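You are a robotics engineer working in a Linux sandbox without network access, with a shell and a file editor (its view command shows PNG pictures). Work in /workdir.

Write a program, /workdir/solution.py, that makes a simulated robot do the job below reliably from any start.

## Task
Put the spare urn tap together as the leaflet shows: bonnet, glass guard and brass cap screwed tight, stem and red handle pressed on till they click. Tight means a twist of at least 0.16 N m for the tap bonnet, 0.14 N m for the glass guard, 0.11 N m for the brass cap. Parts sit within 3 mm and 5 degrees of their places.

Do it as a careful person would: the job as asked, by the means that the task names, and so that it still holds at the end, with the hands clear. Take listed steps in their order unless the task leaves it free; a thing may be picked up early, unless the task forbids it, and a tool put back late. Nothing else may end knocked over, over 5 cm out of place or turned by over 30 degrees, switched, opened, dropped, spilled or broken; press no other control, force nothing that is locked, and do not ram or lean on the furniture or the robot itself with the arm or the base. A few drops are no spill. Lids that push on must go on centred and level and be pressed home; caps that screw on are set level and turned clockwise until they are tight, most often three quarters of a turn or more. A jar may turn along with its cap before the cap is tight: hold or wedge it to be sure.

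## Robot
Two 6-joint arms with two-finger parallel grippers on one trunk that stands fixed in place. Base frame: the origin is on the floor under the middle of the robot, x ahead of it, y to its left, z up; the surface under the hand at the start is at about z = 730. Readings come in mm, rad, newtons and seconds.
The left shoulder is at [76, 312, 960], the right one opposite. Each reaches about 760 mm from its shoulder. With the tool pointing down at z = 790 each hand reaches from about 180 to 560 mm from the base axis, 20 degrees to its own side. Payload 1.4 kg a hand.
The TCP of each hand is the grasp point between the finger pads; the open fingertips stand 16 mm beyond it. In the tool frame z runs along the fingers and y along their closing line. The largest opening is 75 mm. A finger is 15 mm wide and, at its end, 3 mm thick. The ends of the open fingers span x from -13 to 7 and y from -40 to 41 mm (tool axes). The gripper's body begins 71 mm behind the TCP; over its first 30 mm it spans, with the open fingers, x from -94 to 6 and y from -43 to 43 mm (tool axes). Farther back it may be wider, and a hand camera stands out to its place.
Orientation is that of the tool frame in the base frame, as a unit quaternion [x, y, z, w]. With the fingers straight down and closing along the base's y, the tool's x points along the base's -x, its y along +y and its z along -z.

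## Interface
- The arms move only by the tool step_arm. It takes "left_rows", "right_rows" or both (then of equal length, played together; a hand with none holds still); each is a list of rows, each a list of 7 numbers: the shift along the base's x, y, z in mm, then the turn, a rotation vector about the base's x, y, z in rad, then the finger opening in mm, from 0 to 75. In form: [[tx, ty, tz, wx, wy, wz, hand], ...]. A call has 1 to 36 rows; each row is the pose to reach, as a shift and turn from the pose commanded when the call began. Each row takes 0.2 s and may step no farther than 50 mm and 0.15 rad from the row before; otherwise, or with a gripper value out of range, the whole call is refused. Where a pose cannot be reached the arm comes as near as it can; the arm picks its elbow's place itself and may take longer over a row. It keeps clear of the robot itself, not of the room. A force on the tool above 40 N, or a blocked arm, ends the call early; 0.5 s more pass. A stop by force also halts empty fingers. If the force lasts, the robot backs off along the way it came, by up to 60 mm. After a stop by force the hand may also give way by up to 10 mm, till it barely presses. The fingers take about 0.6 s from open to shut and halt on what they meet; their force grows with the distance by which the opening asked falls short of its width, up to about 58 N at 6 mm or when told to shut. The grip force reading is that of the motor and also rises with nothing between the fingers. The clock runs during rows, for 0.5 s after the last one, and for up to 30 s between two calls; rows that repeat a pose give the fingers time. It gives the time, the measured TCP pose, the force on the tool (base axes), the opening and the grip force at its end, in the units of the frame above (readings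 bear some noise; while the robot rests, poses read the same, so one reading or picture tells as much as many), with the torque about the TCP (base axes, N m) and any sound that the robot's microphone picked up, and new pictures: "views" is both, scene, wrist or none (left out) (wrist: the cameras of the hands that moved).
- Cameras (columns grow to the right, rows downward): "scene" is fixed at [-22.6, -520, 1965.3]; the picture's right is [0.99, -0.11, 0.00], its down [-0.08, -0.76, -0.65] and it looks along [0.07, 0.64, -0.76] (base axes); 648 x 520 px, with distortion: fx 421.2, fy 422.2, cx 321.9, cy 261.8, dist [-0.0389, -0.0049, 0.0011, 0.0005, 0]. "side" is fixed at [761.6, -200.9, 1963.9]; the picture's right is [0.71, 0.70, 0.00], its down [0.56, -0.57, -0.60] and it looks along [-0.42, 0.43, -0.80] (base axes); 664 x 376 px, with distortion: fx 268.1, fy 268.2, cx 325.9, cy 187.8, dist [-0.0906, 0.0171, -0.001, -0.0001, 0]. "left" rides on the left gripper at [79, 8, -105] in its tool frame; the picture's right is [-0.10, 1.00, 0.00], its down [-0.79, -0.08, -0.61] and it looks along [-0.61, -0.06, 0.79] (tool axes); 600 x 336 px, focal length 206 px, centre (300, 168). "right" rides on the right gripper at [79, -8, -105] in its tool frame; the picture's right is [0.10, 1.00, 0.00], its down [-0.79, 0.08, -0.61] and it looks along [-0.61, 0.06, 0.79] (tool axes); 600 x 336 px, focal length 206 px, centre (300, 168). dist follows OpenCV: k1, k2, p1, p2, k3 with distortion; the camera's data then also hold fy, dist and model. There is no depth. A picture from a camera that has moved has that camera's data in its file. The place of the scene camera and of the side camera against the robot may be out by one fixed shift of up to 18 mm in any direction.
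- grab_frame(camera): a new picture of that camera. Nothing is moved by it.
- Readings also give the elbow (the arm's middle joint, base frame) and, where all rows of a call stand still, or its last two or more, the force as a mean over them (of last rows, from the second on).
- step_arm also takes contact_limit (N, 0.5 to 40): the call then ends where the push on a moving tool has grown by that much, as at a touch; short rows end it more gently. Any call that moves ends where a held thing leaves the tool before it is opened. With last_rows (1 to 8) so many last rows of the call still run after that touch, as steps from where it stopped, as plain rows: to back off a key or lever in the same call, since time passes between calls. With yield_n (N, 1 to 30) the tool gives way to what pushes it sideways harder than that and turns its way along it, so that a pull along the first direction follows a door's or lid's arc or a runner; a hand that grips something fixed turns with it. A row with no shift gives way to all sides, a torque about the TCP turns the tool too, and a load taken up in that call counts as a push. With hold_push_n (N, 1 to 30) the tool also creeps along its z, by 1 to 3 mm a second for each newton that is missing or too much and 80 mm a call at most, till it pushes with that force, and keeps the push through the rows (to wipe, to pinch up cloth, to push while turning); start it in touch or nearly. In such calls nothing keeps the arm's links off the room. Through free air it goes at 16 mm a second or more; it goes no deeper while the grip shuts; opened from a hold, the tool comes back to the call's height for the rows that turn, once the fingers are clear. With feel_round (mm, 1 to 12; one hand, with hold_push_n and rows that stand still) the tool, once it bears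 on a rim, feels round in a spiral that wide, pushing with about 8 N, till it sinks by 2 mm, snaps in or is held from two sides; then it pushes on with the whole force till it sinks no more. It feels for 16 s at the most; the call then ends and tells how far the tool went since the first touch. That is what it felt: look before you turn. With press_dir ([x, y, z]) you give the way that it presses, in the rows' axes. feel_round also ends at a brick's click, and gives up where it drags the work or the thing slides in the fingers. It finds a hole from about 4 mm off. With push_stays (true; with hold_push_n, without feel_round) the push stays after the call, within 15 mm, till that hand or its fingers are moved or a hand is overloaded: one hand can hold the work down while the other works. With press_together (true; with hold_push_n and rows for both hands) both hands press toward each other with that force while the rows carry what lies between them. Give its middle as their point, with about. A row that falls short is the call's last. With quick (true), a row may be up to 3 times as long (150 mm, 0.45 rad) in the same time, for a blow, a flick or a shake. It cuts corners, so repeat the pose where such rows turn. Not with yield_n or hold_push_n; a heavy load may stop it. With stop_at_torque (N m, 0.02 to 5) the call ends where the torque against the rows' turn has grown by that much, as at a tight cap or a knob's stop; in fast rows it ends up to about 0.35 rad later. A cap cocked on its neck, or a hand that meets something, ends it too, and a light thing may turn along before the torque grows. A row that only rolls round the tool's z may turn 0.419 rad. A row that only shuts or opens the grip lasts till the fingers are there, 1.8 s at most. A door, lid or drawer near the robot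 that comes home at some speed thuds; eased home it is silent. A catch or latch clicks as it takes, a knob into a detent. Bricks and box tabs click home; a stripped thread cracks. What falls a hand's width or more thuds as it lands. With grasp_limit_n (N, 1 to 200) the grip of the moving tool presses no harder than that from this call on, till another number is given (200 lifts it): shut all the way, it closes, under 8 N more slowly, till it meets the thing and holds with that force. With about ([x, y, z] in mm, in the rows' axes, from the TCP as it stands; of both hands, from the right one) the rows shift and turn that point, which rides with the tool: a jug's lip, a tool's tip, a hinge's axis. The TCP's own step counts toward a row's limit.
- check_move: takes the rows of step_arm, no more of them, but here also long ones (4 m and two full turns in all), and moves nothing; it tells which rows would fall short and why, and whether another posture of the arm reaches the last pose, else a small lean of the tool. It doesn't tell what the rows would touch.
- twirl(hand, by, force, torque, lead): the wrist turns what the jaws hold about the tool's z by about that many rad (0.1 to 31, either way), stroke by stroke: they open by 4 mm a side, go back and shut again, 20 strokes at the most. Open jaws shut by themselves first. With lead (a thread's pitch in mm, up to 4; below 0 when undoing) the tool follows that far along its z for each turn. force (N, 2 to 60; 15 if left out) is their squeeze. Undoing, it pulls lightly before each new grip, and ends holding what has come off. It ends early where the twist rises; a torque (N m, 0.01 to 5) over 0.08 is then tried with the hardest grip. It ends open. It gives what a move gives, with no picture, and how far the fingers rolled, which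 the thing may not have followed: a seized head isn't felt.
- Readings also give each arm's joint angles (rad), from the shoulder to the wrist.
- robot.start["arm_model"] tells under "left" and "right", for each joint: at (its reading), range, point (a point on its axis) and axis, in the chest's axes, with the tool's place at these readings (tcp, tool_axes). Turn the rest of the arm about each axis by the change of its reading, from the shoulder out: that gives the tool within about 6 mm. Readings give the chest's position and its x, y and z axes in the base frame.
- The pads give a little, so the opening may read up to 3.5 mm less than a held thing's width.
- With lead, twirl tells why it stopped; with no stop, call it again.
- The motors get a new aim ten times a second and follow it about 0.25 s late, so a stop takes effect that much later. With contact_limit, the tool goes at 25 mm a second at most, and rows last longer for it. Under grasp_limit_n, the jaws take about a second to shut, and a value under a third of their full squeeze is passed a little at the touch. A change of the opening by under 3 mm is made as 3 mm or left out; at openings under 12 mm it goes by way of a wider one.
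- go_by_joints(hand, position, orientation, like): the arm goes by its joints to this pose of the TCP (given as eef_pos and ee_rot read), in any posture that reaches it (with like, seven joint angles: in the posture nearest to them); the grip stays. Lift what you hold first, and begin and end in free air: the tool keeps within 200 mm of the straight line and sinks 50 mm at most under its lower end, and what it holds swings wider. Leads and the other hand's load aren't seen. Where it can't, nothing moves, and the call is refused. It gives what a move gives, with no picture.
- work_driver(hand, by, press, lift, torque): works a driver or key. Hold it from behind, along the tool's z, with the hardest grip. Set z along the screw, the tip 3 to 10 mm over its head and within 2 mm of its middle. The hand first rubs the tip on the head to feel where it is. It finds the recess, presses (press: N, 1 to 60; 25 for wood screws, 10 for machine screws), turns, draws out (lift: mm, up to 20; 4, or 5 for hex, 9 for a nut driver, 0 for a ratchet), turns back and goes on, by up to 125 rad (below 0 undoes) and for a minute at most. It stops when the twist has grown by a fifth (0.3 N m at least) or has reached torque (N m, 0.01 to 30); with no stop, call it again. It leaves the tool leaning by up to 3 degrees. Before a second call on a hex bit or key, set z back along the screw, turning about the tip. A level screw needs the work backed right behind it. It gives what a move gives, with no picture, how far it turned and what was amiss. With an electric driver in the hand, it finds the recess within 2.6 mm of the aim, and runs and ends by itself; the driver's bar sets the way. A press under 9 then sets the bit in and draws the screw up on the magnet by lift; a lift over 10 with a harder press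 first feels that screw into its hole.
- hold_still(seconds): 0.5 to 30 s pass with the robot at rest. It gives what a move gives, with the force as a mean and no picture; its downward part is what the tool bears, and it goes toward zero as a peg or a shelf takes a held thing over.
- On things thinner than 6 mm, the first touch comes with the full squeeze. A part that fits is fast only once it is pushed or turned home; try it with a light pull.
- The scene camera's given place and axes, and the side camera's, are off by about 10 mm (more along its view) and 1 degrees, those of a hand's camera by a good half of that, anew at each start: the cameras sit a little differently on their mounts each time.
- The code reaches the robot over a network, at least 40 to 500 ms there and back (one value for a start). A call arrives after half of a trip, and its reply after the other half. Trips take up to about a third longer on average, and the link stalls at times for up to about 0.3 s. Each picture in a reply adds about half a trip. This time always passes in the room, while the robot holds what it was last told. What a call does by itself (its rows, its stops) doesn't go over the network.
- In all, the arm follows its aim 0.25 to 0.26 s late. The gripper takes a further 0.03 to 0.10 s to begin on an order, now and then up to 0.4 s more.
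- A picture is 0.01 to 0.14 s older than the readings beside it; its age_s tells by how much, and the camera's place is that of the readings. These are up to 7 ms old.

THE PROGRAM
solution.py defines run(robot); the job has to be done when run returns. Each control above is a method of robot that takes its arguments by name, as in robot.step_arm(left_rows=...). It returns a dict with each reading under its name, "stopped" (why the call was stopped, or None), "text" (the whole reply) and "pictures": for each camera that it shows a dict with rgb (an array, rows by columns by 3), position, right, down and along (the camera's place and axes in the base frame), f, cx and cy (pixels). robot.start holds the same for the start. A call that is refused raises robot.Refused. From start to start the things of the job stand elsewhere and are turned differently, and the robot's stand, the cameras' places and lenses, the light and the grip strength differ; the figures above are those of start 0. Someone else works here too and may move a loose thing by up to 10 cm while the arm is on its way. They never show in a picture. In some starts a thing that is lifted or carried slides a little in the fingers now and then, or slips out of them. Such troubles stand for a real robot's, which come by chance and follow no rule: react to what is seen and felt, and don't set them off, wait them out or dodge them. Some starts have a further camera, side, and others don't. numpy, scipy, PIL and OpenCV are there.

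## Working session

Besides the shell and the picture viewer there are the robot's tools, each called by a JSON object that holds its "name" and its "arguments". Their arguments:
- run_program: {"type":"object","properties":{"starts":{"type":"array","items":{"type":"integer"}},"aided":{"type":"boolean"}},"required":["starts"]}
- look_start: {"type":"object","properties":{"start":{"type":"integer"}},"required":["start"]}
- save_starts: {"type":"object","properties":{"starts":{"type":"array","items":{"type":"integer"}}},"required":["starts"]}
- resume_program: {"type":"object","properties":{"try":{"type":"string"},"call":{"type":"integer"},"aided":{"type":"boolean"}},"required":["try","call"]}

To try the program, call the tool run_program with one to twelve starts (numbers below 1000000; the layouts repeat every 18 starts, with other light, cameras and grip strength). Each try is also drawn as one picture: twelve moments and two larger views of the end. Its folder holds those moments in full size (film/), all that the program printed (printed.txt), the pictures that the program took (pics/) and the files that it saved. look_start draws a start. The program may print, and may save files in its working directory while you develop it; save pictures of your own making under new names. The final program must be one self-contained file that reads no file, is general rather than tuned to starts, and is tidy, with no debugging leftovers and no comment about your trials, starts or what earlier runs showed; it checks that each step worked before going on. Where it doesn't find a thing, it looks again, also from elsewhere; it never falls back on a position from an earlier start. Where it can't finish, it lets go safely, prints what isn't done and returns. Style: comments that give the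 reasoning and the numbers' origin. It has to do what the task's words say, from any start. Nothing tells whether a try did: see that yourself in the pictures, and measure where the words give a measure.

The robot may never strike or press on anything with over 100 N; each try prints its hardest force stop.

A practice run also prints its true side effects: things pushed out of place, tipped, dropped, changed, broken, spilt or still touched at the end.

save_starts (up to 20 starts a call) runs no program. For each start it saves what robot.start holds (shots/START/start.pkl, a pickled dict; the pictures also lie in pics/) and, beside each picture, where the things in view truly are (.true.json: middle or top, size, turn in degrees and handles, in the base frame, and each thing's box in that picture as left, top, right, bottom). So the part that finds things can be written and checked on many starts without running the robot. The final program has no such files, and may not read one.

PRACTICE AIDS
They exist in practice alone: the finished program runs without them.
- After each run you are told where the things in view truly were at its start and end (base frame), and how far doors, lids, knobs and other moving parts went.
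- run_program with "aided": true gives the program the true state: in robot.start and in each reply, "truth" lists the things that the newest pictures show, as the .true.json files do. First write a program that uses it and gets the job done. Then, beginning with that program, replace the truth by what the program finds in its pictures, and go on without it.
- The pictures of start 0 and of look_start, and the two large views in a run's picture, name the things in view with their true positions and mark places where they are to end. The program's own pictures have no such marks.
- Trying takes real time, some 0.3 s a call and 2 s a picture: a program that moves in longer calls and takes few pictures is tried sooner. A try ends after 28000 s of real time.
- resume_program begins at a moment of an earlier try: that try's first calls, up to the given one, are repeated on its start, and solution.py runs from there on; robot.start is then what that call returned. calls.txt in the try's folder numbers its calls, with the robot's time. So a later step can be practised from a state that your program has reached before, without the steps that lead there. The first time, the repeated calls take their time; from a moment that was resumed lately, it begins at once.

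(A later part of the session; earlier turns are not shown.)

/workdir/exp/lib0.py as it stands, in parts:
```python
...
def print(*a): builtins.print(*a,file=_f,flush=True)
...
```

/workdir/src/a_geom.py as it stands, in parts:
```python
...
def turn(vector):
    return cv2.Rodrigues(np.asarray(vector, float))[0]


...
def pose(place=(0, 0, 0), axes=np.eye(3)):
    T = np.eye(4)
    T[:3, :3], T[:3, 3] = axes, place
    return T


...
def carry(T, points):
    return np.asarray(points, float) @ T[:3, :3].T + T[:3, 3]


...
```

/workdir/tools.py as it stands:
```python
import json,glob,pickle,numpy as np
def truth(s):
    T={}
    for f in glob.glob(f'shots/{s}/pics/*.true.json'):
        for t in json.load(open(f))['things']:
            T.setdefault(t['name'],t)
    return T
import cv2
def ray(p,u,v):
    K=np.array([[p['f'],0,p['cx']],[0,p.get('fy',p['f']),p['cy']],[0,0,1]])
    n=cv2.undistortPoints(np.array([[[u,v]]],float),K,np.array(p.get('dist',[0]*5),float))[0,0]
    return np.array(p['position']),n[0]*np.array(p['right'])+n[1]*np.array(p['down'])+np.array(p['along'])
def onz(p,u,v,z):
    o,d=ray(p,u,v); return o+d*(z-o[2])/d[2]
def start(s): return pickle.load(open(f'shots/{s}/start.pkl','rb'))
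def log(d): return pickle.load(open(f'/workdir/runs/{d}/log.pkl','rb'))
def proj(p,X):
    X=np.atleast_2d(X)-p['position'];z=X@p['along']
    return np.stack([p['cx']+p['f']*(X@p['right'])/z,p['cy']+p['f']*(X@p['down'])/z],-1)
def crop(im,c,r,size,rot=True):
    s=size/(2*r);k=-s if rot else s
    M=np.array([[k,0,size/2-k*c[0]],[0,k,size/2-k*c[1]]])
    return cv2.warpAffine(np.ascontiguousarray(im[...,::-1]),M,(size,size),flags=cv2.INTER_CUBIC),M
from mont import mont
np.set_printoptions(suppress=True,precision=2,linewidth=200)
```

```bash
cd /workdir; cut -c1-150 runs/004_start0/out.txt
```

```text
 left t 1.8 cmd [330. 300. 950.] err [ 0.1 -2.7  1. ] [ 0.1 -0.2 -0.1] F [0.3 0.4 0.8] T [ 0.    0.04 -0.03] op 0.0 42.7 q [0.01 0.16 0.   1.76 1.21 1
 left t 4.6 cmd [505. 125. 860.] err [-1.4  1.2  2.3] [ 0.1  0.3 -0.1] F [-6.5  1.8 -1.4] T [ 0.02 -0.01 -0.01] op 0.0 42.6 q [0.37 0.86 0.   1.05 1.0
down left t 6.8 cmd [505. 125. 790.] err [-0.2  0.8  1.8] [ 0.1  0.1 -0.2] F [ 0.2 -0.1  1.4] T [0.03 0.07 0.01] op 0.0 43.2 q [0.37 0.93 0.   1.2  0.
dn left t 8.5 cmd [505. 125. 785.] err [-0.6  1.2  1.3] [ 0.1  0.3 -0. ] F [-3.   1.2  1.4] T [ 0.    0.   -0.03] op 0.0 42.5 q [0.37 0.95 0.   1.2  0
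dn left t 10.1 cmd [505. 125. 780.] err [0.6 0.9 1.8] [ 0.1  0.2 -0. ] F [-0.5 -0.1  0.9] T [ 0.02  0.   -0.04] op 0.0 43.3 q [0.37 0.96 0.   1.21 0.7
dn left t 11.7 cmd [505. 125. 775.] err [0.2 0.7 1.6] [ 0.1  0.2 -0. ] F [-0.1  0.   1.2] T [ 0.04  0.07 -0.04] op 0.0 43.1 q [0.37 0.96 0.   1.22 0.7
dn left t 13.3 cmd [505. 125. 770.] err [0.  0.9 0.8] [ 0.1  0.3 -0. ] F [-3.4  1.2  0.3] T [0.   0.02 0.01] op 0.0 42.8 q [0.37 0.97 0.   1.22 0.75 1
dn left t 14.9 cmd [505. 125. 765.] err [0.1 0.2 1.1] [ 0.1  0.2 -0.2] F [-0.4  0.2  0.7] T [-0.01  0.    0.  ] op 0.0 43.4 q [0.37 0.98 0.   1.23 0.7
dn left t 16.5 cmd [505. 125. 760.] err [-0.2 -0.1  1.3] [ 0.1  0.2 -0.2] F [0.  0.7 0.6] T [0.03 0.01 0.03] op 0.0 42.5 q [0.38 0.99 0.   1.23 0.72 1
dn left t 18.1 cmd [505. 125. 755.] err [-0.3 -0.2  2.1] [ 0.1  0.2 -0.2] F [-0.6  0.1  1.2] T [-0.01  0.03 -0.03] op 0.0 43.1 q [0.37 1.   0.   1.24 
dn left t 19.7 cmd [505. 125. 750.] err [-0.5 -0.4  1.6] [ 0.1  0.2 -0.2] F [0.6 0.1 0.7] T [ 0.01 -0.01  0.01] op 0.0 43.3 q [0.38 1.   0.   1.24 0.6
level left t 21.3 cmd [505. 125. 756.] err [-1.   0.  -2.3] [ 0.1  0.3 -0.1] F [-0.3 -0.3 -1.8] T [ 0.02 -0.03 -0.02] op 0.0 43.6 q [0.37 1.   0.   1.
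push left t 22.9 cmd [505. 120. 756.] err [ 1.8 -0.4  0.9] [-0.1 -0.2 -0.2] F [-3.5  2.2  1.5] T [-0.03  0.   -0.02] op 0.0 42.7 q [0.38 1.   0.   1.2
[517.0, 15.0, 776.0] 4.0
push left t 24.8 cmd [505. 115. 756.] err [ 0.8 -0.6  1.1] [-0.2 -0.1 -0.3] F [-1.3  0.8  1.5] T [ 0.    0.02 -0.01] op 0.0 42.8 q [0.39 1.01 0.   1.2
[517.0, 15.0, 776.0] 4.0
push left t 26.4 cmd [505. 110. 756.] err [ 0.9 -0.2  2. ] [-0.3  0.  -0.3] F [-3.7  1.8  0.3] T [-0.02  0.03 -0.07] op 0.0 43.4 q [0.4  1.02 0.   1.1
[517.0, 15.0, 776.0] 4.0
push left t 28.0 cmd [505. 105. 756.] err [ 0.2 -0.2  1.4] [-0.2  0.  -0.3] F [-4.6  2.   1.2] T [-0.07 -0.01  0.  ] op 0.0 43.3 q [0.41 1.02 0.   1.1
[517.0, 15.0, 776.0] 4.0
push left t 29.9 cmd [505. 100. 756.] err [-0.2  4.1  2. ] [0.6 0.2 0.1] F [-4.1  3.9  2.2] T [-0.16 -0.12  0.06] op 0.0 43.3 q [0.42 1.03 0.   1.16 0
[517.0, 15.0, 776.0] 4.0
push left t 31.5 cmd [505.  95. 756.] err [-0.7  9.1  2.3] [1.8 0.3 0.5] F [-4.4  7.3  3.6] T [-0.45 -0.22  0.12] op 0.0 43.2 q [0.42 1.04 0.   1.14 0
[517.0, 15.0, 776.0] 4.0
push left t 33.1 cmd [505.  90. 756.] err [-1.5 14.3  3. ] [3.2 0.6 0.9] F [-6.4  9.   6.6] T [-0.63 -0.42  0.21] op 0.0 42.9 q [0.43 1.05 0.   1.11 0
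[517.0, 15.0, 776.0] 4.0
push left t 35.0 cmd [505.  85. 756.] err [-2.  19.   3.6] [4.2 0.6 1.3] F [-5.2 11.3  5.9] T [-0.7  -0.34  0.26] op 0.0 43.4 q [0.44 1.06 0.   1.1  0
[517.0, 15.0, 776.0] 4.0
push left t 36.6 cmd [505.  80. 756.] err [-2.6 24.1  4.4] [5.5 0.7 1.8] F [-5.7 13.6  7.6] T [-0.84 -0.36  0.31] op 0.0 42.7 q [0.44 1.07 0.   1.08 0
[517.0, 15.0, 776.0] 4.0
push left t 38.2 cmd [505.  75. 756.] err [-3.2 29.2  5.2] [6.4 0.9 2. ] F [-5.6 14.9  8.1] T [-0.94 -0.43  0.4 ] op 0.0 42.6 q [0.45 1.08 0.   1.06 0
[517.0, 15.0, 776.0] 4.0
push left t 40.0 cmd [505.  70. 756.] err [-3.9 34.2  5.9] [7.7 1.1 2.3] F [-6.2 17.5  9.4] T [-1.16 -0.56  0.42] op 0.0 42.6 q [0.46 1.09 0.   1.03 0
[517.0, 15.0, 776.0] 4.0
push left t 41.7 cmd [505.  65. 756.] err [-4.4 39.1  6.5] [8.6 1.  2.7] F [-5.5 18.3  9.9] T [-1.18 -0.5   0.52] op 0.0 42.3 q [0.46 1.1  0.   1.02 0
[517.0, 15.0, 776.0] 4.0
push left t 43.3 cmd [505.  60. 756.] err [-5.  44.3  7.3] [10.   1.2  2.9] F [-0.8 17.9 10.8] T [-1.29 -0.5   0.56] op 0.0 42.5 q [0.47 1.11 0.   0.9
[517.0, 15.0, 776.0] 4.0
push left t 45.1 cmd [505.  55. 756.] err [-5.4 49.2  8.1] [11.1  1.3  3.2] F [-6.2 22.2 11.3] T [-1.44 -0.65  0.65] op 0.0 42.4 q [0.47 1.12 0.   0.9
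[517.0, 15.0, 776.0] 4.0
push left t 46.8 cmd [505.  50. 756.] err [-6.2 54.2  8.9] [12.4  1.3  3.7] F [-5.2 24.4 11.7] T [-1.56 -0.61  0.78] op 0.0 42.5 q [0.48 1.14 0.   0.9
[517.0, 15.0, 776.0] 4.0
push left t 48.4 cmd [505.  45. 756.] err [-5.8 57.6 10.3] [13.3  1.3  3.9] F [ 1.3 19.  13.1] T [-1.53 -0.62  0.78] op 0.0 42.5 q [0.48 1.16 0.   0.9
[517.0, 13.0, 776.0] 4.0
back left t 50.4 cmd [505.  85. 756.] err [-1.  18.6  4.1] [5.  0.1 1.4] F [3.  5.  8.5] T [-0.39 -0.17  0.16] op 0.0 42.7 q [0.44 1.06 0.   1.09 0.82
 left t 52.7 cmd [400. 125. 860.] err [ 1.6  1.8 -1.3] [ 0.5 -0.1 -0.2] F [ 4.6 -0.6 -0.9] T [-0.03 -0.01 -0.03] op 0.0 42.9 q [0.46 0.67 0.   1.41 1.
over table left t 55.5 cmd [350.  60. 780.] err [-1.   0.1  0.6] [ 0.2 -0.1  0.3] F [-0.4  0.2  1.6] T [0.02 0.04 0.03] op 0.0 42.8 q [0.68 0.77 0.   
table left t 57.1 cmd [350.   60.  776.5] err [0.  0.8 1.5] [ 0.2 -0.1  0.3] F [-0.1  0.7  1.3] T [0.01 0.01 0.03] op 0.0 43.2 q [0.68 0.77 0.   1.58 
table left t 58.7 cmd [350.  60. 773.] err [-0.1  0.6  1.2] [ 0.2 -0.1  0.3] F [-1.4  1.3  0.8] T [-0.03 -0.03  0.03] op 0.0 43.1 q [0.68 0.78 0.   1.
table left t 60.3 cmd [350.   60.  769.5] err [-0.3  0.5  1.2] [ 0.2 -0.1  0.3] F [-0.4  0.   1.3] T [0.02 0.03 0.02] op 0.0 42.9 q [0.68 0.79 0.   1.
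table left t 62.0 cmd [350.  60. 766.] err [0.3 0.  0.5] [ 0.2 -0.1  0.3] F [-0.6  0.1  1.5] T [-0.01  0.04  0.03] op 0.0 42.6 q [0.68 0.8  0.   1.59 
table left t 63.6 cmd [350.   60.  762.5] err [1.  0.6 0.6] [ 0.2 -0.1  0.3] F [-1.  -0.5  1.8] T [0.01 0.03 0.01] op 0.0 42.9 q [0.68 0.81 0.   1.59 
table left t 65.2 cmd [350.  60. 759.] err [-0.2  0.5  1.4] [ 0.2 -0.1  0.2] F [-0.5  0.   1.4] T [0.   0.03 0.03] op 0.0 42.7 q [0.68 0.81 0.   1.6  
table left t 66.8 cmd [350.   60.  755.5] err [-0.1  0.5  1.6] [ 0.2 -0.1  0.2] F [-0.6 -0.4  1.1] T [-0.01  0.04  0.01] op 0.0 43.5 q [0.68 0.82 0.  
table left t 68.4 cmd [350.  60. 752.] err [0.2 0.1 1.8] [ 0.2 -0.2  0.2] F [-0.1  0.2  0.6] T [-0.01  0.04  0.03] op 0.0 42.6 q [0.68 0.82 0.   1.6  
table left t 70.0 cmd [350.   60.  748.5] err [-0.7  0.5  1.5] [ 0.2 -0.1  0.1] F [-0.1  0.2  1.4] T [0.01 0.03 0.02] op 0.0 43.1 q [0.68 0.83 0.   1.
table left t 71.6 cmd [350.  60. 745.] err [-0.2  0.4  2.1] [ 0.2 -0.2  0.2] F [-0.7  0.9  2.9] T [-0.04 -0.01  0.  ] op 0.0 43.1 q [0.68 0.84 0.   1.
table left t 73.2 cmd [350.   60.  741.5] err [-0.7  0.5  4.8] [ 0.2 -0.1  0.2] F [-1.   1.1  9.8] T [ 0.   -0.03  0.05] op 0.0 42.8 q [0.68 0.84 0.  
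table left t 74.8 cmd [350.  60. 738.] err [-0.8  0.5  7.8] [0.4 0.2 0.2] F [-0.1  1.1 15.2] T [ 0.01 -0.09  0.03] op 0.0 42.9 q [0.68 0.84 0.   1.6  
table left t 76.5 cmd [350.   60.  734.5] err [-1.1  0.6 10.8] [0.5 0.3 0.1] F [-0.2 -0.3 20.9] T [-0.03 -0.04  0.03] op 0.0 43.2 q [0.68 0.85 0.   1.
table left t 78.1 cmd [350.  60. 731.] err [-1.2  1.1 13.6] [0.8 0.6 0.2] F [-0.3 -0.8 26.2] T [-0.01 -0.07  0.02] op 0.0 43.4 q [0.68 0.85 0.   1.59 
table left t 79.7 cmd [350.   60.  727.5] err [-3.2  2.7 15.7] [1.  0.9 0.1] F [ 1.  -2.4 29.8] T [ 0.01 -0.04  0.  ] op 0.0 43.0 q [0.68 0.86 0.   1.
table left t 81.3 cmd [350.  60. 724.] err [-4.4  4.1 16.3] [1.4 1.3 0.2] F [-0.7 -0.5 30.6] T [-0.02 -0.06  0.01] op 0.0 42.9 q [0.68 0.87 0.   1.59 
 left t 83.1 cmd [350.  60. 784.] err [ 1.5 -0.6 -1.6] [ 0.2 -0.1  0.2] F [ 0.4 -0.5 -1.6] T [-0.02 -0.02  0.02] op 0.0 42.5 q [0.68 0.77 0.   1.56 0.
```

```bash
cd /workdir
export OMP_NUM_THREADS=1; cat > /tmp/l.py <<'E'
exec(open('/workdir/dev.py').read())
r=start(0);print(r['arm_model']['left']);print(r.keys());print({k:v for k,v in r['pictures']['left'].items() if k!='rgb'})
for s in range(18):
    t=truth(s);st=t['tap service stand'];T=pose(st['centre'],turn(Z*st['yaw']*DEG))
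    a,b=carry(T,[[0,-38,0],[0,16,0]])
    print(s,st['centre'][:2],st['yaw'],'tap L/R',[int(norm(a[:2]-[60,y])) for y in (300,-300)],'glass',[int(norm(b[:2]-[60,y])) for y in (300,-300)], {n.split()[-1]:(v['tilt']) for n,v in t.items() if v['tilt']>0})
E
python3 /tmp/l.py; cat exp/learn_board.py | head -30
```

```text
{'at': [-0.62692, 0.0836, 0.0, 1.58738, 1.46555, 1.57638, -0.61959], 'range': [[-2.58309, 3.01942], [-1.53589, 2.05949], [0.0, 0.0], [0.03491, 3.05433], [-1.53589, 1.53589], [0.03491, 3.10669], [-2.05949, 2.05949]], 'point': [[60.0, 300.0, -40.9], [76.2, 311.7, 0.0], [76.2, 311.7, 0.0], [94.0, 324.6, 263.1], [296.3, 471.1, 298.3], [328.6, 494.6, 224.5], [296.7, 471.7, 189.0]], 'axis': [[0.0, 0.0, -1.0], [-0.5866, 0.8099, 0.0], [0.0, 0.0, 0.0], [-0.5866, 0.8099, 0.0], [-0.5866, 0.8099, 0.0], [0.8099, 0.5866, 0.0052], [-0.001, -0.0076, 1.0]], 'slides': [False, False, False, False, False, False, False], 'tcp': [252.8, 472.3, 58.0], 'tool_axes': [[-1.0, -0.0072, -0.001], [-0.0072, 0.9999, 0.0075], [0.001, 0.0076, -1.0]]}
dict_keys(['stopped', 'text', 'time_s', 'left_eef_pos', 'left_ee_rot', 'left_force', 'left_torque', 'left_opening', 'left_grasp_force', 'left_joint angles', 'left_elbow', 'right_eef_pos', 'right_ee_rot', 'right_force', 'right_torque', 'right_opening', 'right_grasp_force', 'right_joint angles', 'right_elbow', 'chest position', 'chest axes', 'pictures', 'arm_model'])
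{'position': array([ 173.3,  479.8, 1122.9]), 'right': array([0.09, 1.  , 0.01]), 'down': array([ 0.79, -0.08,  0.61]), 'along': array([ 0.61, -0.05, -0.79]), 'f': 205.7, 'cx': 300.0, 'cy': 168.0, 'age_s': 0.035}
0 [517.0, 15.0] 4.0 tap L/R [561, 536] glass [529, 563] {'stem': 97, 'bonnet': 15, 'handle': 84, 'guard': 90}
1 [549.0, 43.0] 113.0 tap L/R [577, 634] glass [542, 581] {'stem': 97, 'handle': 96, 'guard': 98}
2 [511.0, -40.0] -180.0 tap L/R [542, 540] glass [574, 512] {'seat': 90, 'stem': 76, 'handle': 107, 'guard': 98, 'cap': 24}
3 [511.0, 105.0] 24.0 tap L/R [519, 595] glass [479, 611] {'stem': 96, 'handle': 95, 'guard': 90}
4 [564.0, -69.0] 175.0 tap L/R [605, 574] glass [633, 546] {'seat': 90, 'stem': 97, 'handle': 95, 'guard': 90}
5 [514.0, 127.0] 130.0 tap L/R [505, 661] glass [478, 607] {'stem': 96, 'bonnet': 22, 'handle': 95, 'guard': 90}
6 [532.0, -25.0] -97.0 tap L/R [539, 516] glass [587, 559] {'stem': 96, 'handle': 95, 'guard': 92}
7 [553.0, 37.0] 54.0 tap L/R [596, 610] glass [542, 591] {'seat': 90, 'stem': 96, 'bonnet': 17, 'handle': 107, 'guard': 90}
8 [516.0, 39.0] -2.0 tap L/R [544, 545] glass [518, 578] {'seat': 90, 'stem': 96, 'handle': 95, 'guard': 93}
9 [609.0, 86.0] 167.0 tap L/R [584, 699] glass [591, 659] {'stem': 96, 'handle': 95, 'guard': 90, 'cap': 20}
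10 [537.0, 27.0] 32.0 tap L/R [583, 577] glass [535, 579] {'bush': 34, 'stem': 110, 'handle': 96, 'guard': 92}
11 [566.0, -42.0] -32.0 tap L/R [613, 535] glass [610, 581] {'stem': 96, 'handle': 95, 'guard': 93}
12 [512.0, 83.0] -109.0 tap L/R [463, 573] glass [517, 600] {'stem': 97, 'handle': 107, 'guard': 90}
13 [479.0, 35.0] -157.0 tap L/R [465, 547] glass [509, 532] {'bush': 90, 'stem': 96, 'bonnet': 21, 'handle': 95, 'guard': 92}
14 [535.0, -2.0] -146.0 tap L/R [528, 560] glass [577, 561] {'seat': 90, 'stem': 98, 'bonnet': 19, 'handle': 95, 'guard': 90, 'cap': 23}
15 [541.0, -78.0] -125.0 tap L/R [573, 511] glass [627, 537] {'seat': 90, 'stem': 97, 'bonnet': 16, 'handle': 98, 'guard': 92}
16 [514.0, 47.0] -119.0 tap L/R [481, 557] glass [535, 578] {'stem': 96, 'handle': 95, 'guard': 94, 'cap': 21}
17 [540.0, -18.0] -179.0 tap L/R [555, 576] glass [584, 549] {'stem': 96, 'handle': 104, 'guard': 92}
exec(open('/workdir/dev.py').read())
MO=pickle.load(open('/workdir/cal/mounts.pkl','rb'));O=pickle.load(open('/workdir/cal/obs.pkl','rb'))
def build(t,arg): return [('blue',box((-t['bx'],t['bx']),(-t['by'],t['by']),(0,t['bz'])))]
groups=[]
for s,(F,obs) in O.items():
    L=log(f'003_start{s}')
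    for o in obs:
        if o['i']<0: continue
        r=L[o['i']]['r'];h=o['h'];v=View(r['pictures'][h],o['Tt']@MO[s,h]);v.screens=[(gripper(r[h+'_opening']),o['Tt']),(STAND,F[0])]
        for k,_,_ in o['ms']:
            if k: groups.append(dict(views=[(v,0)],prior=F[k],doubt=spread(2,0.5),T=F[k],creases=True))
learn(build,dict(bx=100,by=80,bz=8,bias=0,df=0,k1=0),{'*':1,'k1':0.02},groups,reaches=(3,3,2,2,1.5,1.5,1.5))
learn(build,dict(bx=100,by=80,bz=8,bias=0,df=0,k1=0),{'*':1,'k1':0,'df':0,'bx':0,'by':0},groups,reaches=(3,3,2,2,1.5,1.5,1.5))
```

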